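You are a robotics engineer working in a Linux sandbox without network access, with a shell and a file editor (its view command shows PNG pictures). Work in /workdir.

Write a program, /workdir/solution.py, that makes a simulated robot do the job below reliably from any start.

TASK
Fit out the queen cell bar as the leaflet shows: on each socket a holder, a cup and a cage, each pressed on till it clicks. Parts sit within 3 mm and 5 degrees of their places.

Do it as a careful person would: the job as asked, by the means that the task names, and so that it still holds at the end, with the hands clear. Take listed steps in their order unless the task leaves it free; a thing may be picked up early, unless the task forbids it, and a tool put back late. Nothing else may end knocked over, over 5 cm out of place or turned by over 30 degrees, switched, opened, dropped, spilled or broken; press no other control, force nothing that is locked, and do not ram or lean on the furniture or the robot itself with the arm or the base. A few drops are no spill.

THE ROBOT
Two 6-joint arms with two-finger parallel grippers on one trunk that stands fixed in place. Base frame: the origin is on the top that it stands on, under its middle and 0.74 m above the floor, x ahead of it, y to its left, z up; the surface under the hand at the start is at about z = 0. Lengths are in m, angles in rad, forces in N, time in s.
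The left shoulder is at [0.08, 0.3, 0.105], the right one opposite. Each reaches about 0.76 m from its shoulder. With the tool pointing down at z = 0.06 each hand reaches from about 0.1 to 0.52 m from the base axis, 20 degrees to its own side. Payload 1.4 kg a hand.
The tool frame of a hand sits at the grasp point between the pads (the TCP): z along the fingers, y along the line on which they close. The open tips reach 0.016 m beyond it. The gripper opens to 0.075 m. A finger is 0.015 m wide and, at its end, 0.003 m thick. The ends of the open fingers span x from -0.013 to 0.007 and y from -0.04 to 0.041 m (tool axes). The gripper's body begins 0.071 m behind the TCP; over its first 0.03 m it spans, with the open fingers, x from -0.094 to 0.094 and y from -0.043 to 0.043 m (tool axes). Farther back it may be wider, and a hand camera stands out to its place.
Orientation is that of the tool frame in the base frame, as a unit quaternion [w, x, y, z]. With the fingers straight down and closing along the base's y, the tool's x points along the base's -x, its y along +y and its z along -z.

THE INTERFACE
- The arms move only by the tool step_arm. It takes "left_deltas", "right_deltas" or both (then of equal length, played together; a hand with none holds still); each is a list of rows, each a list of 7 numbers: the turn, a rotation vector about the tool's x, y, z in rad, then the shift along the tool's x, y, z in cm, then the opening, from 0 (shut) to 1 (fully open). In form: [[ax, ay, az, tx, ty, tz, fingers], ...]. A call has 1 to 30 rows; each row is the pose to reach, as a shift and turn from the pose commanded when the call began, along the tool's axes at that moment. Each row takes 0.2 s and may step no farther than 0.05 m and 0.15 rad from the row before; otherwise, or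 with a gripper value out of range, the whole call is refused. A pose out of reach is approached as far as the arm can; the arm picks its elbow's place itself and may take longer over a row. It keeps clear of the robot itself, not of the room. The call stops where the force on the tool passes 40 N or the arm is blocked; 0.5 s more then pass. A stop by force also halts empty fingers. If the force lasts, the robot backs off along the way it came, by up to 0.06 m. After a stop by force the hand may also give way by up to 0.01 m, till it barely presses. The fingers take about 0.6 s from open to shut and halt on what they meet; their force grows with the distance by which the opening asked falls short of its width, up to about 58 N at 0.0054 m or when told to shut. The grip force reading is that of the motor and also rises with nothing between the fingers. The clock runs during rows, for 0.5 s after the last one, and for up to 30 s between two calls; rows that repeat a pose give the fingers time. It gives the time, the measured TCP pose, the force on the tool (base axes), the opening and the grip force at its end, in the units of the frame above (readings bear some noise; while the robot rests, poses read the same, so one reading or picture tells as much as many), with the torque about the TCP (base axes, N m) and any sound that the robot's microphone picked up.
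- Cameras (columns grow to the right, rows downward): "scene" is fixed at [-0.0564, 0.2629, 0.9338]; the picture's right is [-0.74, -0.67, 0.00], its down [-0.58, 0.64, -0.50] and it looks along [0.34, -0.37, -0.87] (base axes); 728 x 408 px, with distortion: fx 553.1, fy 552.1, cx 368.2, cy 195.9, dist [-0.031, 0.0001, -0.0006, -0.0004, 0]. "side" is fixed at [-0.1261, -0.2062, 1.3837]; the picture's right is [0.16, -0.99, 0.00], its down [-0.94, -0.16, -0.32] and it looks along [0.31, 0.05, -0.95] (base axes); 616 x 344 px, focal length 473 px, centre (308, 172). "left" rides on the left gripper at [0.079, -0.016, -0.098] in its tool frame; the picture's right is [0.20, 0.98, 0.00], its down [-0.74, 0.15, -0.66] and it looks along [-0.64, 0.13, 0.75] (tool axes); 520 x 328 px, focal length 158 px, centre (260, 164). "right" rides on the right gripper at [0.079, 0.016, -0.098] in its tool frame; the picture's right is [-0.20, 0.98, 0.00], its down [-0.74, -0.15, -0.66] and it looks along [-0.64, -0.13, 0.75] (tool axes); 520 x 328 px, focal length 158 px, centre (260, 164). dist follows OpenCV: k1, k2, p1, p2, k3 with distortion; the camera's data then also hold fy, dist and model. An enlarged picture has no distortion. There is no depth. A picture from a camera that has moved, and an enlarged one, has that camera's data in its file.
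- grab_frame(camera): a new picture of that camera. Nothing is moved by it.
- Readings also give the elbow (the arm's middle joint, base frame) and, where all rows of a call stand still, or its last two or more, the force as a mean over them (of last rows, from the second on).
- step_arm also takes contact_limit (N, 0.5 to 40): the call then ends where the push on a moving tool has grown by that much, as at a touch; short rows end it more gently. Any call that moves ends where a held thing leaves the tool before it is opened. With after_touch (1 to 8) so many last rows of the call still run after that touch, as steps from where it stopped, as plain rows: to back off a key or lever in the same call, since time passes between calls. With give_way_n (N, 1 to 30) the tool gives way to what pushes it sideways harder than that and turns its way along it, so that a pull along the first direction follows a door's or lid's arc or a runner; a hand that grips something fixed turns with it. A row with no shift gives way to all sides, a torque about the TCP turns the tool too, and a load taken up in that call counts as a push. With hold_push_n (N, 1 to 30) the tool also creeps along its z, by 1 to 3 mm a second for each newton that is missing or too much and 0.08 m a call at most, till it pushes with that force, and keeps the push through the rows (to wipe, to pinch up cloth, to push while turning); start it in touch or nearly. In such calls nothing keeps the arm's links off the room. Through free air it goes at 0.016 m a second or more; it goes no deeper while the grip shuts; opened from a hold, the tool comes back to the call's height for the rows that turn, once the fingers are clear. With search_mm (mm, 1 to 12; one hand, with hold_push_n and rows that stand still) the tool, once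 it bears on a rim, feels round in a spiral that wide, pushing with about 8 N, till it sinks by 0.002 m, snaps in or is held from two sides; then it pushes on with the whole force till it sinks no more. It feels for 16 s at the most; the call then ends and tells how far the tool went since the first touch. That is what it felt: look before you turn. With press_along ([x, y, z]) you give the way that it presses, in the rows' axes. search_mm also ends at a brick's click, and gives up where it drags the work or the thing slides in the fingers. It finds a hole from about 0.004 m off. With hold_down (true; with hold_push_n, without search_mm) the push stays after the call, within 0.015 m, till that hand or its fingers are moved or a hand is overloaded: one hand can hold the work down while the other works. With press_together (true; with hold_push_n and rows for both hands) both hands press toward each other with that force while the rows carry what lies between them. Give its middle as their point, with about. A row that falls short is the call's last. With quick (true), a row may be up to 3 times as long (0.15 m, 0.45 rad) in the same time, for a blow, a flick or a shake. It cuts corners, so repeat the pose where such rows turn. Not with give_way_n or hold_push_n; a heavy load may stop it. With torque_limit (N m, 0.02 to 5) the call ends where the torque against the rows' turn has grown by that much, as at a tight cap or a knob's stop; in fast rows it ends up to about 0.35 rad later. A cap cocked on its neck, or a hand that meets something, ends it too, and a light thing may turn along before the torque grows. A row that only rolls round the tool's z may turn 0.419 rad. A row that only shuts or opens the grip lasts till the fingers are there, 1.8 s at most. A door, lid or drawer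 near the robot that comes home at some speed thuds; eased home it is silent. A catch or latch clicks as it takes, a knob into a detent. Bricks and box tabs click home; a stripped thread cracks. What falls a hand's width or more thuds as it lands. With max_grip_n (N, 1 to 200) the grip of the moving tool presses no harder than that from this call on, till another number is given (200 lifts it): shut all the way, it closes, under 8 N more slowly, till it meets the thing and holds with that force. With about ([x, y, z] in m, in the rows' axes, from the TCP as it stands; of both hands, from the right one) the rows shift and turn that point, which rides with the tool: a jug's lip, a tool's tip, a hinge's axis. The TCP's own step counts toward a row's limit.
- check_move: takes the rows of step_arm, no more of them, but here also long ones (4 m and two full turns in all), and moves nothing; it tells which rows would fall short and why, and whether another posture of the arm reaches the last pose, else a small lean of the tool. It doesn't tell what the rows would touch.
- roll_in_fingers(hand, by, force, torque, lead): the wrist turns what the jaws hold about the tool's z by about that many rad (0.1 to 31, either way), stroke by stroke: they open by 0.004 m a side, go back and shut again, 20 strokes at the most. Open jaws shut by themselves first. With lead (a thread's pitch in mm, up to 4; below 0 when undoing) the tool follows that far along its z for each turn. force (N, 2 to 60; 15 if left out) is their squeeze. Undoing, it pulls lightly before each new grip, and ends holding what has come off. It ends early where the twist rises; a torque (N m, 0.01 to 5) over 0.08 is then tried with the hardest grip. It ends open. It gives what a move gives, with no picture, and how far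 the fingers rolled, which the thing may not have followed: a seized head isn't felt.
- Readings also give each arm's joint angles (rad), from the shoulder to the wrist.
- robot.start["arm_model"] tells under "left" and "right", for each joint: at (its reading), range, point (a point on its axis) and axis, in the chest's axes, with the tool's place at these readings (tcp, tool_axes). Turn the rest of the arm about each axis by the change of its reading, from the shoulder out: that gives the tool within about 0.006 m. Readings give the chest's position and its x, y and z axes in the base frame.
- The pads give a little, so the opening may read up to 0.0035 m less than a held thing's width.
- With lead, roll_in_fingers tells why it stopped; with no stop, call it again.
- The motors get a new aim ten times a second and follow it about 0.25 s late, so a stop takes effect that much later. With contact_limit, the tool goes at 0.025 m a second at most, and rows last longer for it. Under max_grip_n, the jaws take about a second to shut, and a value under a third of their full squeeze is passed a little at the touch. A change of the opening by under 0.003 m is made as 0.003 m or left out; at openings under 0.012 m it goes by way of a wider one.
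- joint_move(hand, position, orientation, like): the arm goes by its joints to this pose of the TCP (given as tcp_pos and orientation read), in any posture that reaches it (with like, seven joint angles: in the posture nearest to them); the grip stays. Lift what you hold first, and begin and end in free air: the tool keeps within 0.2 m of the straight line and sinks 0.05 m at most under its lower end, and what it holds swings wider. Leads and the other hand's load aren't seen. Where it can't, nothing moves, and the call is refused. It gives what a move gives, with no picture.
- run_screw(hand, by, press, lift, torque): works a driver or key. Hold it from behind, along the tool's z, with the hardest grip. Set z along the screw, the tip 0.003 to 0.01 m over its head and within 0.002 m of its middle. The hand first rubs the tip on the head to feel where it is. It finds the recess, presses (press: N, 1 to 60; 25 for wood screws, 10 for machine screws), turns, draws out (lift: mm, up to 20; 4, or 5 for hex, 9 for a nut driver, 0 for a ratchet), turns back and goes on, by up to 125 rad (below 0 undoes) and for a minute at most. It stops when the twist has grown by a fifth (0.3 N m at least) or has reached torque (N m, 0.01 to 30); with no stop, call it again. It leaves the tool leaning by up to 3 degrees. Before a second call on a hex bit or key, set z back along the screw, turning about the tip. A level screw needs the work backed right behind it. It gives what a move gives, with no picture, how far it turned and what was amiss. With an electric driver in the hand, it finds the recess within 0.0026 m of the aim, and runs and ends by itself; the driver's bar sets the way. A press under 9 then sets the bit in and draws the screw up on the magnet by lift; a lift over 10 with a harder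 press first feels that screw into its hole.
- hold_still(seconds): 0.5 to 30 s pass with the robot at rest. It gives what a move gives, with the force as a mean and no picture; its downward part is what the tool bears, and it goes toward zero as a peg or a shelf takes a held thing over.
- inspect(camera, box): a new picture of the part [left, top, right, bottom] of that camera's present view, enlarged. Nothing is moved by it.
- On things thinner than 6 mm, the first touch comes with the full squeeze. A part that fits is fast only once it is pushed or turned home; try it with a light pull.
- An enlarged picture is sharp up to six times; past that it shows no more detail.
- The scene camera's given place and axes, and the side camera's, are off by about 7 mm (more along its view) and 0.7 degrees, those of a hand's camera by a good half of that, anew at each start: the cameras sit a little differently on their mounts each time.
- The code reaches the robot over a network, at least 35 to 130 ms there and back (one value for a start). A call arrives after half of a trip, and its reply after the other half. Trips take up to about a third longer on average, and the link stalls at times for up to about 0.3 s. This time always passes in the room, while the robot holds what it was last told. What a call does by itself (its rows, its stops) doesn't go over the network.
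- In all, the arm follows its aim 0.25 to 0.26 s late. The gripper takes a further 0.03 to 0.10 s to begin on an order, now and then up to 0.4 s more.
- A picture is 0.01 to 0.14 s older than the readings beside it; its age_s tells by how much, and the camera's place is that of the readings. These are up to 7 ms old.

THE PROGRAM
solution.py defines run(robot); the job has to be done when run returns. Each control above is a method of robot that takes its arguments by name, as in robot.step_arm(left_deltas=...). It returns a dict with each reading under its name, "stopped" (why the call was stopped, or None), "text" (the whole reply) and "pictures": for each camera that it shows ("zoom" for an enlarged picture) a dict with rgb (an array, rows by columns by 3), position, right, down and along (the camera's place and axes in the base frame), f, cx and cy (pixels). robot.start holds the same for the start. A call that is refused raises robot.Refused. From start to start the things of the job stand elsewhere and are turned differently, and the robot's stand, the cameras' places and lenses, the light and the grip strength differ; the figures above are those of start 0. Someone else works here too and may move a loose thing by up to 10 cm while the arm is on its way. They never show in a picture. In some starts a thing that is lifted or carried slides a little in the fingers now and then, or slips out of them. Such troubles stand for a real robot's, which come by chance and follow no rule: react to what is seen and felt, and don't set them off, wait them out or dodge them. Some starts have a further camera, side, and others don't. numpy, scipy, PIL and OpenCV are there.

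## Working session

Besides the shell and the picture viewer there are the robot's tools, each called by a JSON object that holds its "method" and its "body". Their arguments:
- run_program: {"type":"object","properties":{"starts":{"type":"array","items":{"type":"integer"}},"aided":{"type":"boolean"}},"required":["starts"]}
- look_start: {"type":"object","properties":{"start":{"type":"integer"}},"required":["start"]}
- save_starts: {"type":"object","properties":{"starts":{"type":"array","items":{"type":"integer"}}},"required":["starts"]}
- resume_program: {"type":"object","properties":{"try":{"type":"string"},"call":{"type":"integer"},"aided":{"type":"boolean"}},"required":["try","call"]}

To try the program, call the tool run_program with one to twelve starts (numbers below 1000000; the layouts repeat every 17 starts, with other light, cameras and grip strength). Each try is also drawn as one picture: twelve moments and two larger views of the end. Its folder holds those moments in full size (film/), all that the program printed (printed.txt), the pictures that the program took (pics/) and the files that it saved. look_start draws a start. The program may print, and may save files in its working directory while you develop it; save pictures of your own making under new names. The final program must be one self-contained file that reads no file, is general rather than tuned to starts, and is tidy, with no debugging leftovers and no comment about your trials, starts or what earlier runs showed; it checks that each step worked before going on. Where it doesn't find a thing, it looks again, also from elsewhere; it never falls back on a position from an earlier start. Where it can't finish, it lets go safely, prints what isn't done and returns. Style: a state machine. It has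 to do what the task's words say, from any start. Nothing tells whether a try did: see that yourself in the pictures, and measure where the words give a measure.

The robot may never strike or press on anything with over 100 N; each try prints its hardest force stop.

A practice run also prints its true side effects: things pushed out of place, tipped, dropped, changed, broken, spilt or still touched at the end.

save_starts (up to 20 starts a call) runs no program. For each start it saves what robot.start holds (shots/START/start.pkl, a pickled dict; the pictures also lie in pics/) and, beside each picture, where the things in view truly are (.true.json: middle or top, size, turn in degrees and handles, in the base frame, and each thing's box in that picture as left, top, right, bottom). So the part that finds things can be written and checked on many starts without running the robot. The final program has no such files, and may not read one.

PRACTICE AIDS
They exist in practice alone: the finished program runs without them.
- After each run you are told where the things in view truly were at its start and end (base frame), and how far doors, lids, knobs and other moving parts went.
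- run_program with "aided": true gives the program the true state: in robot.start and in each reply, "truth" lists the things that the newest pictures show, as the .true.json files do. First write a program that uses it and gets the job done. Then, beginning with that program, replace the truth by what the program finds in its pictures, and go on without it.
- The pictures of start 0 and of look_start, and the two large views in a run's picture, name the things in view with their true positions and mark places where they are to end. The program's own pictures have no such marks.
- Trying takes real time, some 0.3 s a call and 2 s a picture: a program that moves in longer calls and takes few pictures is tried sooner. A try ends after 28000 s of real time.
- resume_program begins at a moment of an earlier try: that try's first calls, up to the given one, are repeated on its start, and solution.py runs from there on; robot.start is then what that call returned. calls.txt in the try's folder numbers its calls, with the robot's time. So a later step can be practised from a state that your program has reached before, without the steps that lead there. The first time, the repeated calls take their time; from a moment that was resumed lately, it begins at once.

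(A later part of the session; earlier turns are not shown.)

{"method": "run_program", "body": {"starts": [29,30,28,20,17,26,24,25], "aided": true}}

```text
start 29: the program ran to its end; ended at 2948 s after 3679 calls; force stops 0; side effects: none; picture: runs/034_start29/film.png
truly, at the start (base frame, m): cup holder middle [0.281, 0.155, 0.008], turned -157.0 degrees; queen cell cup middle [0.266, -0.191, 0.006], turned 154.0 degrees; cell cage middle [0.221, -0.511, 0.012], turned 3.0 degrees; cup holder middle [0.373, 0.199, 0.008], turned 129.0 degrees; queen cell cup middle [0.092, 0.003, 0.006], turned 136.0 degrees; cell cage middle [0.325, 0.056, 0.012], turned -46.0 degrees; cup holder middle [0.315, -0.17, 0.008], turned -167.0 degrees; queen cell cup middle [0.284, -0.007, 0.006], turned 15.0 degrees; cell cage middle [0.388, -0.458, 0.012], turned 97.0 degrees; cup holder middle [0.306, 0.22, 0.008], turned -148.0 degrees; cell cage middle [0.402, -0.257, 0.012], turned -9.0 degrees; cup holder middle [0.147, -0.43, 0.008], turned 50.0 degrees; queen cell cup middle [0.37, -0.18, 0.006], turned 91.0 degrees; cell cage middle [0.334, -0.197, 0.012], turned -101.0 degrees; leaflet middle [0.551, -0.238, 0.133], turned -90.0 degrees; enamel mug middle [0.61, 0.32, 0.04], turned -60.0 degrees
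truly, at the end (base frame, m): cup holder middle [0.185, -0.236, 0.035], turned 23.0 degrees; cell cage middle [0.185, -0.068, 0.071], turned -174.0 degrees; cup holder middle [0.185, -0.292, 0.035], turned -45.0 degrees; cell cage middle [0.185, -0.124, 0.071], turned -172.0 degrees; cup holder middle [0.185, -0.068, 0.035], turned -92.0 degrees; cell cage middle [0.185, -0.18, 0.071], turned -44.0 degrees; cup holder middle [0.185, -0.123, 0.035], turned 2.0 degrees; queen cell cup middle [0.185, -0.236, 0.045], turned -168.0 degrees; cell cage middle [0.185, -0.236, 0.071], turned 154.0 degrees; cup holder middle [0.185, -0.179, 0.035], turned -11.0 degrees; cell cage middle [0.185, -0.292, 0.071], turned -112.0 degrees; cell bar middle [0.185, -0.18, 0.024], turned -90.0 degrees; leaflet middle [0.551, -0.238, 0.133], turned -90.0 degrees; enamel mug middle [0.61, 0.32, 0.04], turned -60.0 degrees
END [3 3 3 3 3] {'survey': 1, 'choose': 53, 'approach': 43, 'grasp': 39, 'carry': 49, 'align': 26, 'set_down': 23, 'press': 23, 'release': 15, 'withdraw': 10, 'finish': 1}

start 30: the program ran to its end; ended at 3108 s after 3421 calls; force stops 1, the hardest at 40 N; side effects: none; picture: runs/034_start30/film.png
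truly, at the start (base frame, m): cup holder middle [0.362, -0.119, 0.008], turned 75.0 degrees; queen cell cup middle [0.31, 0.027, 0.006], turned -131.0 degrees; cell cage middle [0.263, -0.53, 0.012], turned -48.0 degrees; cup holder middle [0.35, 0.039, 0.008], turned -81.0 degrees; queen cell cup middle [0.48, 0.168, 0.006], turned 140.0 degrees; cell cage middle [0.398, -0.214, 0.012], turned 40.0 degrees; cup holder middle [0.375, -0.027, 0.008], turned 85.0 degrees; queen cell cup middle [0.158, 0.189, 0.006], turned 116.0 degrees; cell cage middle [0.306, -0.18, 0.012], turned 154.0 degrees; cup holder middle [0.272, 0.084, 0.008], turned -164.0 degrees; queen cell cup middle [0.434, -0.039, 0.006], turned -13.0 degrees; cell cage middle [0.413, -0.425, 0.012], turned 71.0 degrees; cup holder middle [0.34, 0.184, 0.008], turned 55.0 degrees; queen cell cup middle [0.455, -0.22, 0.006], turned -132.0 degrees; cell cage middle [0.306, -0.356, 0.011], turned -10.0 degrees; leaflet middle [0.589, -0.239, 0.133], turned -87.0 degrees
truly, at the end (base frame, m): cup holder middle [0.235, -0.068, 0.035], turned 151.0 degrees; cell cage middle [0.235, -0.068, 0.071], turned 125.0 degrees; cup holder middle [0.235, -0.292, 0.035], turned -20.0 degrees; queen cell cup middle [0.235, -0.236, 0.045], turned -30.0 degrees; cell cage middle [0.235, -0.124, 0.071], turned 116.0 degrees; cup holder middle [0.235, -0.124, 0.035], turned 144.0 degrees; cell cage middle [0.235, -0.18, 0.071], turned 15.0 degrees; cup holder middle [0.235, -0.236, 0.035], turned -119.0 degrees; queen cell cup middle [0.235, -0.124, 0.045], turned -126.0 degrees; cell cage middle [0.235, -0.236, 0.071], turned 126.0 degrees; cup holder middle [0.235, -0.18, 0.035], turned -109.0 degrees; cell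 cage middle [0.235, -0.292, 0.071], turned -19.0 degrees; cell bar middle [0.235, -0.18, 0.024], turned -90.0 degrees; leaflet middle [0.589, -0.239, 0.133], turned -87.0 degrees; enamel mug middle [0.66, 0.32, 0.04], turned -60.0 degrees
END [3 3 3 3 3] {'survey': 1, 'choose': 72, 'approach': 52, 'grasp': 39, 'carry': 46, 'align': 20, 'press': 18, 'release': 15, 'set_down': 20, 'withdraw': 5, 'recover': 2, 'finish': 1}

start 28: the program ran to its end; ended at 2807 s after 3045 calls; force stops 0; side effects: none; picture: runs/034_start28/film.png
truly, at the start (base frame, m): cup holder middle [0.16, 0.002, 0.008], turned 174.0 degrees; queen cell cup middle [0.323, 0.071, 0.006], turned -92.0 degrees; cell cage middle [0.418, -0.067, 0.012], turned -91.0 degrees; cup holder middle [0.269, 0.045, 0.008], turned -140.0 degrees; queen cell cup middle [0.445, 0.12, 0.006], turned -86.0 degrees; cell cage middle [0.462, -0.26, 0.012], turned 79.0 degrees; cup holder middle [0.212, 0.031, 0.008], turned -166.0 degrees; queen cell cup middle [0.309, -0.202, 0.006], turned -156.0 degrees; cell cage middle [0.38, -0.131, 0.012], turned 30.0 degrees; cup holder middle [0.354, -0.263, 0.008], turned -87.0 degrees; queen cell cup middle [0.45, -0.219, 0.006], turned -141.0 degrees; cell cage middle [0.109, -0.42, 0.012], turned -45.0 degrees; cup holder middle [0.531, -0.01, 0.008], turned -90.0 degrees; queen cell cup middle [0.43, -0.316, 0.006], turned 171.0 degrees; cell cage middle [0.437, -0.429, 0.012], turned 62.0 degrees; cell bar middle [0.235, -0.23, 0.024], turned -90.0 degrees
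truly, at the end (base frame, m): cup holder middle [0.235, -0.174, 0.035], turned -6.0 degrees; queen cell cup middle [0.235, -0.174, 0.045], turned -83.0 degrees; cell cage middle [0.235, -0.118, 0.071], turned 134.0 degrees; cup holder middle [0.235, -0.286, 0.035], turned -96.0 degrees; queen cell cup middle [0.235, -0.118, 0.045], turned -120.0 degrees; cell cage middle [0.235, -0.174, 0.071], turned -90.0 degrees; cup holder middle [0.235, -0.23, 0.035], turned 14.0 degrees; queen cell cup middle [0.235, -0.342, 0.045], turned -57.0 degrees; cell cage middle [0.235, -0.23, 0.071], turned 137.0 degrees; cup holder middle [0.235, -0.118, 0.035], turned 18.0 degrees; cell cage middle [0.235, -0.286, 0.071], turned 107.0 degrees; cup holder middle [0.235, -0.342, 0.035], turned 30.0 degrees; queen cell cup middle [0.235, -0.23, 0.045], turned -74.0 degrees; cell cage middle [0.235, -0.342, 0.071], turned 75.0 degrees; cell bar middle [0.235, -0.23, 0.024], turned -90.0 degrees; leaflet middle [0.615, -0.325, 0.133], turned -91.0 degrees
END [3 3 3 3 3] {'survey': 1, 'choose': 92, 'approach': 37, 'grasp': 33, 'carry': 38, 'align': 20, 'press': 17, 'release': 15, 'set_down': 18, 'withdraw': 5, 'finish': 1}

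start 20: the program ran to its end; ended at 2979 s after 3893 calls; force stops 0; side effects: none; picture: runs/034_start20/film.png
truly, at the start (base frame, m): cup holder middle [0.245, -0.131, 0.008], turned -51.0 degrees; queen cell cup middle [0.267, 0.168, 0.006], turned -71.0 degrees; cell cage middle [0.32, -0.283, 0.012], turned 78.0 degrees; cup holder middle [0.098, 0.095, 0.008], turned 142.0 degrees; queen cell cup middle [0.324, 0.047, 0.006], turned -163.0 degrees; cell cage middle [0.239, -0.062, 0.012], turned -91.0 degrees; cup holder middle [0.345, 0.005, 0.008], turned 62.0 degrees; queen cell cup middle [0.283, 0.001, 0.006], turned 133.0 degrees; cell cage middle [0.195, -0.383, 0.011], turned -32.0 degrees; cup holder middle [0.221, 0.136, 0.008], turned 175.0 degrees; queen cell cup middle [0.334, -0.364, 0.006], turned -117.0 degrees; cell cage middle [0.119, -0.488, 0.012], turned 138.0 degrees; cup holder middle [0.271, -0.177, 0.008], turned -172.0 degrees; queen cell cup middle [0.323, 0.169, 0.006], turned -37.0 degrees; cell cage middle [0.12, -0.586, 0.012], turned 168.0 degrees; enamel mug middle [0.56, 0.27, 0.04], turned -60.0 degrees
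truly, at the end (base frame, m): cup holder middle [0.135, -0.174, 0.035], turned 10.0 degrees; queen cell cup middle [0.135, -0.23, 0.045], turned 4.0 degrees; cell cage middle [0.135, -0.118, 0.071], turned 31.0 degrees; cup holder middle [0.135, -0.23, 0.035], turned 157.0 degrees; queen cell cup middle [0.135, -0.286, 0.045], turned -12.0 degrees; cell cage middle [0.135, -0.174, 0.071], turned 32.0 degrees; cup holder middle [0.135, -0.342, 0.035], turned -164.0 degrees; queen cell cup middle [0.135, -0.118, 0.045], turned -66.0 degrees; cell cage middle [0.135, -0.23, 0.071], turned -11.0 degrees; cup holder middle [0.135, -0.286, 0.035], turned -29.0 degrees; cell cage middle [0.135, -0.286, 0.071], turned 11.0 degrees; cup holder middle [0.135, -0.118, 0.035], turned -98.0 degrees; queen cell cup middle [0.135, -0.174, 0.045], turned 17.0 degrees; cell cage middle [0.135, -0.342, 0.071], turned -33.0 degrees; cell bar middle [0.135, -0.23, 0.024], turned -90.0 degrees; leaflet middle [0.511, -0.122, 0.133], turned -82.0 degrees
END [3 3 3 3 3] {'survey': 1, 'choose': 83, 'approach': 54, 'grasp': 39, 'carry': 47, 'align': 20, 'press': 19, 'release': 15, 'set_down': 24, 'search': 1, 'withdraw': 5, 'finish': 1}

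start 17: the program ran to its end; ended at 2672 s after 2898 calls; force stops 0; side effects: none; picture: runs/034_start17/film.png
truly, at the start (base frame, m): cup holder middle [0.316, -0.032, 0.008], turned -165.0 degrees; queen cell cup middle [0.212, 0.136, 0.006], turned 10.0 degrees; cell cage middle [0.324, 0.038, 0.012], turned 161.0 degrees; cup holder middle [0.432, -0.169, 0.008], turned 177.0 degrees; queen cell cup middle [0.26, 0.051, 0.006], turned -66.0 degrees; cell cage middle [0.207, -0.55, 0.012], turned -149.0 degrees; cup holder middle [0.367, 0.173, 0.008], turned -149.0 degrees; queen cell cup middle [0.462, -0.306, 0.006], turned -175.0 degrees; cell cage middle [0.319, -0.215, 0.012], turned 107.0 degrees; cup holder middle [0.465, 0.058, 0.008], turned -5.0 degrees; queen cell cup middle [0.397, 0.068, 0.006], turned 55.0 degrees; cell cage middle [0.429, -0.091, 0.012], turned 141.0 degrees; cup holder middle [0.548, 0.096, 0.008], turned 151.0 degrees; queen cell cup middle [0.406, -0.282, 0.006], turned -50.0 degrees; cell cage middle [0.429, -0.427, 0.012], turned -33.0 degrees; leaflet middle [0.612, -0.244, 0.133], turned -97.0 degrees
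truly, at the end (base frame, m): cup holder middle [0.235, -0.236, 0.035], turned -105.0 degrees; queen cell cup middle [0.235, -0.236, 0.045], turned 120.0 degrees; cell cage middle [0.235, -0.068, 0.071], turned 20.0 degrees; cup holder middle [0.235, -0.068, 0.035], turned -93.0 degrees; queen cell cup middle [0.235, -0.124, 0.045], turned 140.0 degrees; cell cage middle [0.235, -0.124, 0.071], turned -92.0 degrees; cup holder middle [0.235, -0.124, 0.035], turned 3.0 degrees; cell cage middle [0.235, -0.18, 0.071], turned 19.0 degrees; cup holder middle [0.235, -0.179, 0.035], turned 115.0 degrees; queen cell cup middle [0.235, -0.18, 0.045], turned 149.0 degrees; cell cage middle [0.235, -0.236, 0.071], turned 62.0 degrees; cup holder middle [0.235, -0.292, 0.035], turned -82.0 degrees; cell cage middle [0.235, -0.292, 0.071], turned -102.0 degrees; cell bar middle [0.235, -0.18, 0.024], turned -90.0 degrees; leaflet middle [0.612, -0.244, 0.133], turned -97.0 degrees; enamel mug middle [0.66, 0.32, 0.04], turned -60.0 degrees
END [3 3 3 3 3] {'survey': 1, 'choose': 57, 'approach': 40, 'grasp': 33, 'carry': 37, 'align': 21, 'press': 19, 'release': 15, 'withdraw': 6, 'set_down': 15, 'finish': 1}

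start 26: the program ran to its end; ended at 2485 s after 2948 calls; force stops 0; side effects: none; picture: runs/034_start26/film.png
truly, at the start (base frame, m): cup holder middle [0.334, -0.079, 0.008], turned -80.0 degrees; queen cell cup middle [0.18, 0.191, 0.006], turned -173.0 degrees; cell cage middle [0.285, -0.242, 0.011], turned 166.0 degrees; cup holder middle [0.436, -0.033, 0.008], turned 59.0 degrees; queen cell cup middle [0.157, -0.028, 0.006], turned -114.0 degrees; cell cage middle [0.441, -0.189, 0.012], turned -14.0 degrees; cup holder middle [0.293, -0.131, 0.008], turned 67.0 degrees; queen cell cup middle [0.224, 0.12, 0.006], turned -59.0 degrees; cell cage middle [0.227, -0.379, 0.012], turned 150.0 degrees; cup holder middle [0.366, 0.11, 0.008], turned 123.0 degrees; queen cell cup middle [0.308, 0.27, 0.006], turned -93.0 degrees; cell cage middle [0.447, -0.405, 0.012], turned 141.0 degrees; cup holder middle [0.413, -0.283, 0.008], turned -152.0 degrees; queen cell cup middle [0.359, -0.132, 0.006], turned 107.0 degrees; cell cage middle [0.236, -0.526, 0.012], turned 148.0 degrees; cell bar middle [0.235, -0.13, 0.024], turned -90.0 degrees
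truly, at the end (base frame, m): cup holder middle [0.235, -0.074, 0.035], turned -19.0 degrees; cell cage middle [0.235, -0.018, 0.071], turned -5.0 degrees; cup holder middle [0.235, -0.186, 0.035], turned 134.0 degrees; cell cage middle [0.235, -0.074, 0.071], turned -123.0 degrees; cup holder middle [0.235, -0.13, 0.035], turned 97.0 degrees; cell cage middle [0.235, -0.13, 0.071], turned -70.0 degrees; cup holder middle [0.235, -0.242, 0.035], turned -42.0 degrees; queen cell cup middle [0.235, -0.074, 0.045], turned 10.0 degrees; cell cage middle [0.235, -0.186, 0.071], turned 97.0 degrees; cup holder middle [0.235, -0.017, 0.035], turned -48.0 degrees; queen cell cup middle [0.235, -0.13, 0.045], turned 18.0 degrees; cell cage middle [0.235, -0.242, 0.071], turned 112.0 degrees; cell bar middle [0.235, -0.13, 0.024], turned -90.0 degrees; leaflet middle [0.6, -0.128, 0.133], turned -93.0 degrees; enamel mug middle [0.66, 0.37, 0.04], turned -60.0 degrees
END [3 3 3 3 3] {'survey': 1, 'choose': 52, 'approach': 38, 'grasp': 31, 'carry': 37, 'align': 21, 'press': 20, 'release': 15, 'set_down': 16, 'withdraw': 6, 'search': 1, 'finish': 1}

start 24: the program ran to its end; ended at 2361 s after 2733 calls; force stops 0; side effects: none; picture: runs/034_start24/film.png
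truly, at the start (base frame, m): cup holder middle [0.405, 0.297, 0.008], turned 111.0 degrees; queen cell cup middle [0.431, 0.208, 0.006], turned 27.0 degrees; cell cage middle [0.14, 0.043, 0.012], turned 57.0 degrees; cup holder middle [0.459, 0.375, 0.008], turned -51.0 degrees; queen cell cup middle [0.339, 0.537, 0.006], turned 94.0 degrees; cell cage middle [0.357, 0.17, 0.012], turned -173.0 degrees; cup holder middle [0.46, 0.458, 0.008], turned -165.0 degrees; queen cell cup middle [0.289, 0.167, 0.006], turned -176.0 degrees; cell cage middle [0.284, -0.001, 0.011], turned 166.0 degrees; cup holder middle [0.45, 0.54, 0.008], turned 21.0 degrees; queen cell cup middle [0.263, 0.552, 0.006], turned -127.0 degrees; cell cage middle [0.136, -0.147, 0.012], turned -125.0 degrees; cup holder middle [0.336, 0.259, 0.008], turned -122.0 degrees; queen cell cup middle [0.303, 0.104, 0.006], turned 57.0 degrees; cell cage middle [0.398, -0.222, 0.012], turned 108.0 degrees; cell bar middle [0.235, 0.17, 0.024], turned -90.0 degrees
truly, at the end (base frame, m): cup holder middle [0.235, 0.226, 0.035], turned -144.0 degrees; queen cell cup middle [0.235, 0.17, 0.045], turned 180.0 degrees; cell cage middle [0.235, 0.282, 0.071], turned 50.0 degrees; cup holder middle [0.235, 0.17, 0.035], turned 39.0 degrees; queen cell cup middle [0.235, 0.282, 0.045], turned 174.0 degrees; cell cage middle [0.235, 0.226, 0.071], turned 177.0 degrees; cup holder middle [0.235, 0.114, 0.035], turned -91.0 degrees; cell cage middle [0.235, 0.17, 0.071], turned 76.0 degrees; cup holder middle [0.235, 0.058, 0.035], turned 97.0 degrees; queen cell cup middle [0.235, 0.058, 0.045], turned 148.0 degrees; cell cage middle [0.235, 0.114, 0.071], turned -157.0 degrees; cup holder middle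 [0.235, 0.282, 0.035], turned -17.0 degrees; queen cell cup middle [0.235, 0.114, 0.045], turned -137.0 degrees; cell cage middle [0.235, 0.058, 0.071], turned 150.0 degrees; cell bar middle [0.235, 0.17, 0.024], turned -90.0 degrees; leaflet middle [0.598, 0.07, 0.133], turned -102.0 degrees
END [3 3 3 3 3] {'survey': 1, 'choose': 41, 'approach': 34, 'grasp': 31, 'carry': 35, 'align': 19, 'press': 19, 'release': 15, 'set_down': 16, 'withdraw': 4, 'finish': 1}

start 25: the program ran to its end; ended at 2712 s after 3054 calls; force stops 0; side effects: none; picture: runs/034_start25/film.png
truly, at the start (base frame, m): cup holder middle [0.303, -0.043, 0.008], turned 20.0 degrees; queen cell cup middle [0.44, 0.034, 0.006], turned 155.0 degrees; cell cage middle [0.162, -0.269, 0.012], turned -12.0 degrees; cup holder middle [0.157, 0.237, 0.008], turned 109.0 degrees; queen cell cup middle [0.259, 0.216, 0.006], turned -139.0 degrees; cell cage middle [0.264, -0.27, 0.012], turned -104.0 degrees; cup holder middle [0.463, 0.238, 0.008], turned 39.0 degrees; queen cell cup middle [0.327, 0.192, 0.006], turned -79.0 degrees; cell cage middle [0.436, -0.146, 0.012], turned 168.0 degrees; cup holder middle [0.409, -0.267, 0.008], turned 85.0 degrees; queen cell cup middle [0.413, 0.348, 0.006], turned 170.0 degrees; cell cage middle [0.346, 0.022, 0.012], turned -94.0 degrees; cup holder middle [0.315, 0.335, 0.008], turned 59.0 degrees; queen cell cup middle [0.449, -0.007, 0.006], turned 64.0 degrees; cell cage middle [0.248, -0.42, 0.012], turned -107.0 degrees; leaflet middle [0.605, 0.065, 0.133], turned -94.0 degrees
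truly, at the end (base frame, m): cup holder middle [0.235, -0.086, 0.035], turned 80.0 degrees; queen cell cup middle [0.235, -0.142, 0.045], turned -30.0 degrees; cell cage middle [0.235, 0.082, 0.071], turned -13.0 degrees; cup holder middle [0.235, 0.026, 0.035], turned 94.0 degrees; cell cage middle [0.235, 0.026, 0.071], turned -168.0 degrees; cup holder middle [0.235, -0.142, 0.035], turned -19.0 degrees; queen cell cup middle [0.235, 0.082, 0.045], turned 141.0 degrees; cell cage middle [0.235, -0.03, 0.071], turned -179.0 degrees; cup holder middle [0.235, -0.03, 0.035], turned -169.0 degrees; queen cell cup middle [0.235, -0.086, 0.045], turned 143.0 degrees; cell cage middle [0.235, -0.086, 0.071], turned 37.0 degrees; cup holder middle [0.235, 0.082, 0.035], turned 164.0 degrees; queen cell cup middle [0.235, -0.03, 0.045], turned -51.0 degrees; cell cage middle [0.235, -0.142, 0.071], turned -103.0 degrees; cell bar middle [0.235, -0.03, 0.024], turned -90.0 degrees; leaflet middle [0.605, 0.065, 0.133], turned -94.0 degrees
END [3 3 3 3 3] {'survey': 1, 'choose': 57, 'approach': 39, 'grasp': 32, 'carry': 41, 'align': 23, 'press': 21, 'release': 15, 'set_down': 17, 'withdraw': 8, 'finish': 1}
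```

```bash
cd /workdir; ls; ls runs | tail -20; for d in runs/034_start*; do echo "== $d"; grep -c "" $d/log.txt; grep -n "REFUSED\|force on the tool\|no route\|recover\|LOST\|UNSEEN\|RETAKE\|NOT SEATED\|\[search\|grip False\|on rim\|regrip\|EXC" $d/log.txt | cut -c1-220 | head -40; done
```

```text
build.py
dev
exp
mont.py
pics
runs
shots
solution.py
src
src_bak1
src_bak2
src_bak3
src_bak4
src_bak5
start0
truth.py
v
031_start12
031_start7
032_start12
032_start7
033_start11
033_start13
033_start14
033_start15
033_start16
033_start19
033_start22
033_start29
034_start17
034_start20
034_start24
034_start25
034_start26
034_start28
034_start29
034_start30
== runs/034_start17
938
493:  grip False 0.0000 want [ 1.43 -0.   14.65] seen [ 0.67 -1.36 17.49]
718:  grip False 0.0345 want [-4.1   0.   17.55] seen [-4.11 -0.34 14.82]
727:  grip False 0.0345 want [-2.71  0.   18.99] seen [-3.57 -1.16 20.42]
== runs/034_start20
1147
269:  UNSEEN #107 [323.45 167.73   5.73] moved [0. 0. 0.] turned 0 ev 0.35 was 0.35 face [23.68  0.51] TRUE-est [-56.38  -0.47   0.27] tilt 90
271:[search] call 925 t 643 cpu 66 mem 253 filled [2 1 1 1 1]
759:REFUSED joint_move it found no way there; nothing moved
779:  UNSEEN #289 [ 306.42 -258.74   11.08] moved [0. 0. 0.] turned 0 ev 0.00 was 0.00 face [ 0.52  0.31 -0.  ] TRUE-est [ 13.65 -25.     0.92] tilt 90
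923:REFUSED joint_move it found no way there; nothing moved
924:REFUSED joint_move it found no way there; nothing moved
925:REFUSED joint_move it found no way there; nothing moved
926:REFUSED joint_move it found no way there; nothing moved
927:REFUSED joint_move it found no way there; nothing moved
931:REFUSED joint_move it found no way there; nothing moved
932:REFUSED joint_move it found no way there; nothing moved
933:REFUSED joint_move it found no way there; nothing moved
934:REFUSED joint_move it found no way there; nothing moved
935:REFUSED joint_move it found no way there; nothing moved
939:REFUSED joint_move it found no way there; nothing moved
940:REFUSED joint_move it found no way there; nothing moved
941:REFUSED joint_move it found no way there; nothing moved
942:REFUSED joint_move it found no way there; nothing moved
943:REFUSED joint_move it found no way there; nothing moved
947:REFUSED joint_move it found no way there; nothing moved
948:REFUSED joint_move it found no way there; nothing moved
949:REFUSED joint_move it found no way there; nothing moved
950:REFUSED joint_move it found no way there; nothing moved
951:REFUSED joint_move it found no way there; nothing moved
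955:REFUSED joint_move it found no way there; nothing moved
956:REFUSED joint_move it found no way there; nothing moved
957:REFUSED joint_move it found no way there; nothing moved
958:REFUSED joint_move it found no way there; nothing moved
959:REFUSED joint_move it found no way there; nothing moved
963:REFUSED joint_move it found no way there; nothing moved
964:REFUSED joint_move it found no way there; nothing moved
965:REFUSED joint_move it found no way there; nothing moved
966:REFUSED joint_move it found no way there; nothing moved
967:REFUSED joint_move it found no way there; nothing moved
972:REFUSED joint_move it found no way there; nothing moved
973:REFUSED joint_move it found no way there; nothing moved
1001:REFUSED joint_move it found no way there; nothing moved
1002:REFUSED joint_move it found no way there; nothing moved
1003:REFUSED joint_move it found no way there; nothing moved
1004:REFUSED joint_move it found no way there; nothing moved
== runs/034_start24
833
== runs/034_start25
1018
952:REFUSED joint_move it found no way there; nothing moved
953:REFUSED joint_move it found no way there; nothing moved
954:REFUSED joint_move it found no way there; nothing moved
955:REFUSED joint_move it found no way there; nothing moved
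957:REFUSED joint_move it found no way there; nothing moved
== runs/034_start26
940
474:  UNSEEN #196 [ 431.96 -193.33    9.06] moved [0. 0. 0.] turned 0 ev 0.36 was 0.36 face [0.7  0.49 0.2 ] TRUE-est [-29.97 -46.82   2.94] tilt 90
476:[search] call 1440 t 1190 cpu 76 mem 260 filled [2 2 2 2 2]
== runs/034_start28
1038
== runs/034_start29
1153
32:  held #6 like 0.27 second 0.16 slide -0.0  RETAKE gap 22.2 TRUE-est [ 1.35 -2.   -1.77] tilt 1
554:  grip False 0.0000 want [ 1.43  0.   14.65] seen [ 2.12  0.15 15.51]
== runs/034_start30
1092
210:  grip False 0.0243 want [ 1.43  0.   14.65] seen [ 2.39  0.46 11.93]
309:  * joint_move  stopped (right hand): the force on the tool passed its limit at 40 N (the readings are from after the stop); the commanded pose is now the measured one [-2.5, 0.9, -3.0]
310:  EXC ^^^^^^^^^^^^^^^^^^^^^^^^^^^^^^^^^^
318:<run_path>.Interrupted: stopped (right hand): the force on the tool passed its limit at 40 N (the readings are from after the stop); the commanded pose is now the measured one
320:[recover] call 986 t 871 cpu 66 mem 254 filled [2 1 1 1 1]
389:  grip False 0.0240 want [ 1.43  0.   14.65] seen [ 2.87  1.19 11.16]
409:REFUSED joint_move it found no way there; nothing moved
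410:REFUSED joint_move it found no way there; nothing moved
411:REFUSED joint_move it found no way there; nothing moved
412:REFUSED joint_move it found no way there; nothing moved
414:REFUSED joint_move it found no way there; nothing moved
415:REFUSED joint_move it found no way there; nothing moved
416:REFUSED joint_move it found no way there; nothing moved
417:REFUSED joint_move it found no way there; nothing moved
418:REFUSED joint_move it found no way there; nothing moved
419:REFUSED joint_move it found no way there; nothing moved
420:REFUSED joint_move it found no way there; nothing moved
421:REFUSED joint_move it found no way there; nothing moved
422:REFUSED joint_move it found no way there; nothing moved
423:REFUSED joint_move it found no way there; nothing moved
425:  grip False 0.0240 want [ 1.43  0.   14.65] seen [42.54  0.66 48.39]
527:REFUSED joint_move it found no way there; nothing moved
528:  EXC (goal, way), self.q + 0.6 * (self.aim - self.q)))
539:[recover] call 1687 t 1523 cpu 92 mem 254 filled [2 2 1 2 1]
678:  grip False 0.0347 want [-14.17  -0.    27.28] seen [-1.45  1.79 43.25]
960:  UNSEEN #357 [ 401.53 -186.77   16.5 ] moved [0. 0. 0.] turned 0 ev 0.00 was 0.00 face [ 0.75  0.5  -0.  ] TRUE-est [ -7.13 -26.73  -4.5 ] tilt 90
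986:REFUSED joint_move it found no way there; nothing moved
987:REFUSED joint_move it found no way there; nothing moved
988:REFUSED joint_move it found no way there; nothing moved
1092:END [3 3 3 3 3] {'survey': 1, 'choose': 72, 'approach': 52, 'grasp': 39, 'carry': 46, 'align': 20, 'press': 18, 'release': 15, 'set_down': 20, 'withdraw': 5, 'recover': 2, 'finish': 1} calls 3403 real 1742
```

```bash
cd /workdir; wc -l src/*.py; cat build.py
```

```text
   219 src/a_geometry.py
   403 src/b_vision.py
   199 src/c_calib.py
   252 src/d_arm.py
   286 src/e_finding.py
   171 src/f_room.py
   262 src/g_planner.py
   496 src/h_job.py
  2288 total
import glob,sys,re
src=''.join(open(f).read() for f in sorted(glob.glob('/workdir/src/*.py')))
args=sys.argv[1:]
if '--final' in args:
    src=''.join(l for l in src.splitlines(True) if not l.rstrip().endswith('# DEV'))
else:
    src+=open('/workdir/dev/trace.py').read()
    for a in args:
        src+=('\nRESUME=%r\n'%a) if a.endswith('.pkl') else open(a).read()
open('/workdir/solution.py','w').write(src)
compile(src,'solution.py','exec')
```

```bash
cd /workdir; sed -n 295,335p runs/034_start30/log.txt | cut -c1-260; echo ......; sed -n 395,430p runs/034_start30/log.txt | cut -c1-260; echo .....; sed -n 520,545p runs/034_start30/log.txt | cut -c1-260
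```

```text
  follow #118 sup 0.86 n 96 [475.64 165.96   3.34] tool [ 8.5   0.09 33.16] gamma -108.5 side 0.1 gap 23.8 TRUE-est [0.76 2.54 2.66] tilt 90
  touch [ 0.   -3.7  -6.15 -7.86 -7.86] [1.0, 0.7, 7.8]
  follow #119 sup 0.80 n 86 [476.13 167.03   2.44] tool [ 0.23  0.8  11.06] gamma -108.5 side 0.4 gap 23.8 TRUE-est [0.27 1.47 3.56] tilt 90
  follow #120 sup 0.81 n 86 [475.91 166.61   2.57] tool [-0.04 -0.37 11.69] gamma -108.5 side -0.5 gap 23.8 TRUE-est [0.49 1.89 3.43] tilt 90
  grip True 0.0111 want [ 1.92  0.   12.48] seen [ 0.57 -0.68 11.6 ]
[carry] call 941 t 827 cpu 63 mem 254 filled [2 1 1 1 1]
  PLAN cup [-0.04 -0.   11.69] [-0.95 -0.    0.32] l p[ 166. -112.   17.] b90 t18 l0 g24 c7.5 sNone
[set_down] call 945 t 832 cpu 64 mem 254 filled [2 1 1 1 1]
  touch [ 0.   -0.7  -3.84 -5.94 -5.86 -6.34] [0.0, -2.0, 8.5]
[choose] call 972 t 859 cpu 64 mem 254 filled [2 1 1 1 1]
  PLAN cup [ 164.76 -116.87    5.9 ] [-0. -1.  0.] r p[ 165. -126.   17.] b270 t44 l0 g24 c1.5 sNone
[choose] call 976 t 865 cpu 65 mem 254 filled [2 1 1 1 1]
  PLAN cup [ 164.76 -116.87    5.9 ] [-0. -1.  0.] r p[ 165. -126.   17.] b270 t44 l0 g24 c1.0 sNone
[approach] call 982 t 865 cpu 66 mem 254 filled [2 1 1 1 1]
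  * joint_move  stopped (right hand): the force on the tool passed its limit at 40 N (the readings are from after the stop); the commanded pose is now the measured one [-2.5, 0.9, -3.0]
  EXC ^^^^^^^^^^^^^^^^^^^^^^^^^^^^^^^^^^
  File "solution.py", line 921, in command
    self.call("joint_move", hand=self.side, position=p.tolist(), like=np.insert(aim, 2, 0).tolist(),
    ~~~~~~~~~^^^^^^^^^^^^^^^^^^^^^^^^^^^^^^^^^^^^^^^^^^^^^^^^^^^^^^^^^^^^^^^^^^^^^^^^^^^^^^^^^^^^^^^
              orientation=np.roll(Rotation.from_matrix(R).as_quat(), 1).tolist())
              ^^^^^^^^^^^^^^^^^^^^^^^^^^^^^^^^^^^^^^^^^^^^^^^^^^^^^^^^^^^^^^^^^^^
  File "solution.py", line 877, in call
    raise Interrupted(reply["stopped"])
<run_path>.Interrupted: stopped (right hand): the force on the tool passed its limit at 40 N (the readings are from after the stop); the commanded pose is now the measured one

[recover] call 986 t 871 cpu 66 mem 254 filled [2 1 1 1 1]
[choose] call 993 t 878 cpu 66 mem 254 filled [2 1 1 1 1]
  PLAN cup [ 164.76 -116.87    5.9 ] [-0. -1.  0.] r p[ 165. -116.   17.] b270 t-0 l0 g24 c0.1 sNone
[approach] call 994 t 878 cpu 67 mem 254 filled [2 1 1 1 1]
  seen #122 [ 168.91 -113.86    8.47] moved [4.15 3.01 2.57] turned 1 ev 0.43 was 0.10 face [11.02  1.37] TRUE-est [-1.51 -0.64 -2.47] tilt 90
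[grasp] call 999 t 884 cpu 67 mem 254 filled [2 1 1 1 1]
  follow #123 sup 1.00 n 93 [ 170.15 -112.94    8.97] tool [-1.29 -1.21 33.73] gamma 90.1 side -0.0 gap 24.1 TRUE-est [-2.75 -1.56 -2.97] tilt 90
  touch [ 0.   -2.07 -5.9  -8.23 -8.31 -8.31] [0.8, -0.4, 9.0]
  follow #124 sup 0.90 n 97 [ 169.56 -111.44    7.94] tool [-0.75 -1.26  9.63] gamma 89.6 side 0.8 gap 24.1 TRUE-est [-2.16 -3.06 -1.94] tilt 90
  follow #125 sup 0.94 n 98 [ 170.03 -111.73    7.91] tool [ 0.73 -0.92 10.79] gamma 89.6 side 0.0 gap 24.1 TRUE-est [-2.63 -2.77 -1.91] tilt 90
  grip True 0.0111 want [ 0.5 -0.  11.3] seen [ 0.78 -0.67 10.73]
[carry] call 1033 t 915 cpu 68 mem 254 filled [2 1 1 1 1]
  PLAN cup [ 0.73 -0.   10.79] [ 1.    0.   -0.01] r p[ 166. -171.   17.] b270 t-0 l0 g24 c7.5 sNone
[set_down] call 1036 t 918 cpu 69 mem 254 filled [2 1 1 1 1]
  touch [ 0.   -2.51 -5.32 -5.6  -5.6 ] [-0.8, 0.6, 11.1]
[choose] call 1059 t 941 cpu 69 mem 254 filled [2 1 1 1 1]
......
  follow #151 sup 0.91 n 86 [429.32 -33.49   4.87] tool [12.97  1.36 30.42] gamma 59.7 side 0.0 gap 24.0 TRUE-est [ 1.08 -5.01  1.13] tilt 90
  touch [ 0.   -2.14 -3.6  -7.15 -8.36 -8.36] [1.5, 2.6, 7.5]
  follow #152 sup 0.94 n 86 [430.05 -33.78   3.99] tool [ 3.26 -1.59 10.85] gamma 59.4 side 0.1 gap 24.0 TRUE-est [ 0.35 -4.72  2.01] tilt 90
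  follow #153 sup 0.95 n 86 [430.31 -33.88   4.26] tool [ 3.12 -0.51 12.55] gamma 59.7 side 0.1 gap 24.0 TRUE-est [ 0.09 -4.62  1.74] tilt 90
  grip True 0.0111 want [ 3.14  0.   12.72] seen [ 3.12 -0.5  12.55]
[carry] call 1282 t 1143 cpu 76 mem 254 filled [2 1 1 2 1]
  PLAN cup [ 3.12 -0.   12.55] [ 0.86  0.   -0.51] r p[164. -63.  18.] b240 t30 l0 g24 c7.5 sNone
[set_down] call 1286 t 1148 cpu 77 mem 254 filled [2 1 1 2 1]
  touch [ 0.   -1.82 -5.22 -6.67 -6.87] [0.2, -0.3, 7.6]
[choose] call 1309 t 1171 cpu 77 mem 254 filled [2 1 1 2 1]
  PLAN cup [166.71 -58.38   5.9 ] [-0.51 -0.86 -0.  ] r p[162. -66.  17.] b240 t44 l0 g24 c0.8 sNone
[approach] call 1309 t 1171 cpu 78 mem 254 filled [2 1 1 2 1]
  seen #155 [167.33 -62.47   7.57] moved [ 0.62 -4.09  1.67] turned 1 ev 1.00 was 1.10 face [23.93  2.62] TRUE-est [ 2.07 -0.03 -1.57] tilt 90
[grasp] call 1313 t 1175 cpu 78 mem 254 filled [2 1 1 2 1]
REFUSED joint_move it found no way there; nothing moved
REFUSED joint_move it found no way there; nothing moved
REFUSED joint_move it found no way there; nothing moved
REFUSED joint_move it found no way there; nothing moved
  follow #156 sup 0.98 n 86 [168.07 -61.24   7.51] tool [26.75  0.01 40.73] gamma 45.2 side -0.1 gap 24.0 TRUE-est [ 1.33 -1.26 -1.51] tilt 90
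REFUSED joint_move it found no way there; nothing moved
REFUSED joint_move it found no way there; nothing moved
REFUSED joint_move it found no way there; nothing moved
REFUSED joint_move it found no way there; nothing moved
REFUSED joint_move it found no way there; nothing moved
REFUSED joint_move it found no way there; nothing moved
REFUSED joint_move it found no way there; nothing moved
REFUSED joint_move it found no way there; nothing moved
REFUSED joint_move it found no way there; nothing moved
REFUSED joint_move it found no way there; nothing moved
  touch [ 0.   18.93 18.96 18.51] [-0.4, 0.5, 0.1]
  grip False 0.0240 want [ 1.43  0.   14.65] seen [42.54  0.66 48.39]
[choose] call 1353 t 1215 cpu 78 mem 254 filled [2 1 1 2 1]
  PLAN cup [166.71 -58.38   5.9 ] [-0.51 -0.86 -0.  ] r p[166. -60.  18.] b240 t15 l0 g24 c0.4 sNone
[approach] call 1353 t 1215 cpu 79 mem 254 filled [2 1 1 2 1]
  seen #157 [169.06 -61.38   8.18] moved [ 2.35 -3.    2.28] turned 2 ev 0.91 was 1.50 face [15.39  1.83] TRUE-est [ 0.34 -1.12 -2.18] tilt 90
[grasp] call 1357 t 1220 cpu 80 mem 254 filled [2 1 1 2 1]
.....
  seated #197 sup 0.76 n 112 [ 229.39 -126.82   44.31] tool [-0.28  0.4  55.9 ] gamma -0.4 side 0.4 gap 23.8 TRUE-est [2.01 3.32 0.69] tilt 0
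  >seated share 1.00 cup miss [ 0.61  0.24 -0.62]  cam [-0.8 -0.6] TRUE [-0.  0.  0.] tilt 0
[choose] call 1676 t 1510 cpu 88 mem 254 filled [2 2 1 2 1]
  PLAN cup [154.82 188.36   7.28] [-0.42  0.91 -0.01] r p[155. 187.  20.] b295 t15 l0 g24 c1.5 sNone
[choose] call 1680 t 1516 cpu 90 mem 254 filled [2 2 1 2 1]
  PLAN cup [154.82 188.36   7.28] [-0.42  0.91 -0.01] r p[155. 187.  20.] b295 t15 l0 g24 c1.0 sNone
[approach] call 1682 t 1516 cpu 91 mem 254 filled [2 2 1 2 1]
REFUSED joint_move it found no way there; nothing moved
  EXC (goal, way), self.q + 0.6 * (self.aim - self.q)))
    ~~~~~~~~~~~~^^^^^^^^^^^^^^^^^^^^^^^^^^^^^^^^^^^^^^^^^^^^^^^^^^^^^^^^^^^^^^^^^^^^^^^^^^^^^^^^^^^^^
  File "solution.py", line 921, in command
    self.call("joint_move", hand=self.side, position=p.tolist(), like=np.insert(aim, 2, 0).tolist(),
    ~~~~~~~~~^^^^^^^^^^^^^^^^^^^^^^^^^^^^^^^^^^^^^^^^^^^^^^^^^^^^^^^^^^^^^^^^^^^^^^^^^^^^^^^^^^^^^^^
              orientation=np.roll(Rotation.from_matrix(R).as_quat(), 1).tolist())
              ^^^^^^^^^^^^^^^^^^^^^^^^^^^^^^^^^^^^^^^^^^^^^^^^^^^^^^^^^^^^^^^^^^^
  File "solution.py", line 866, in call
    raise Refusal(str(refusal)) from None
<run_path>.Refusal: it found no way there; nothing moved

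[recover] call 1687 t 1523 cpu 92 mem 254 filled [2 2 1 2 1]
[choose] call 1694 t 1530 cpu 92 mem 254 filled [2 2 1 2 1]
  PLAN cup [154.82 188.36   7.28] [-0.42  0.91 -0.01] r p[156. 185.  20.] b295 t30 l0 g24 c0.7 sNone
[approach] call 1694 t 1530 cpu 93 mem 254 filled [2 2 1 2 1]
  seen #198 [152.75 188.78  11.19] moved [-2.07  0.42  3.91] turned 179 ev 1.00 was 0.21 face [20.32  2.4 ] TRUE-est [ 1.65  0.72 -5.19] tilt 90
[choose] call 1698 t 1535 cpu 93 mem 254 filled [2 2 1 2 1]
  PLAN cup [152.75 188.78   5.93] [ 0.44 -0.9  -0.  ] r p[157. 181.  17.] b296 t44 l0 g24 c1.3 sNone
```

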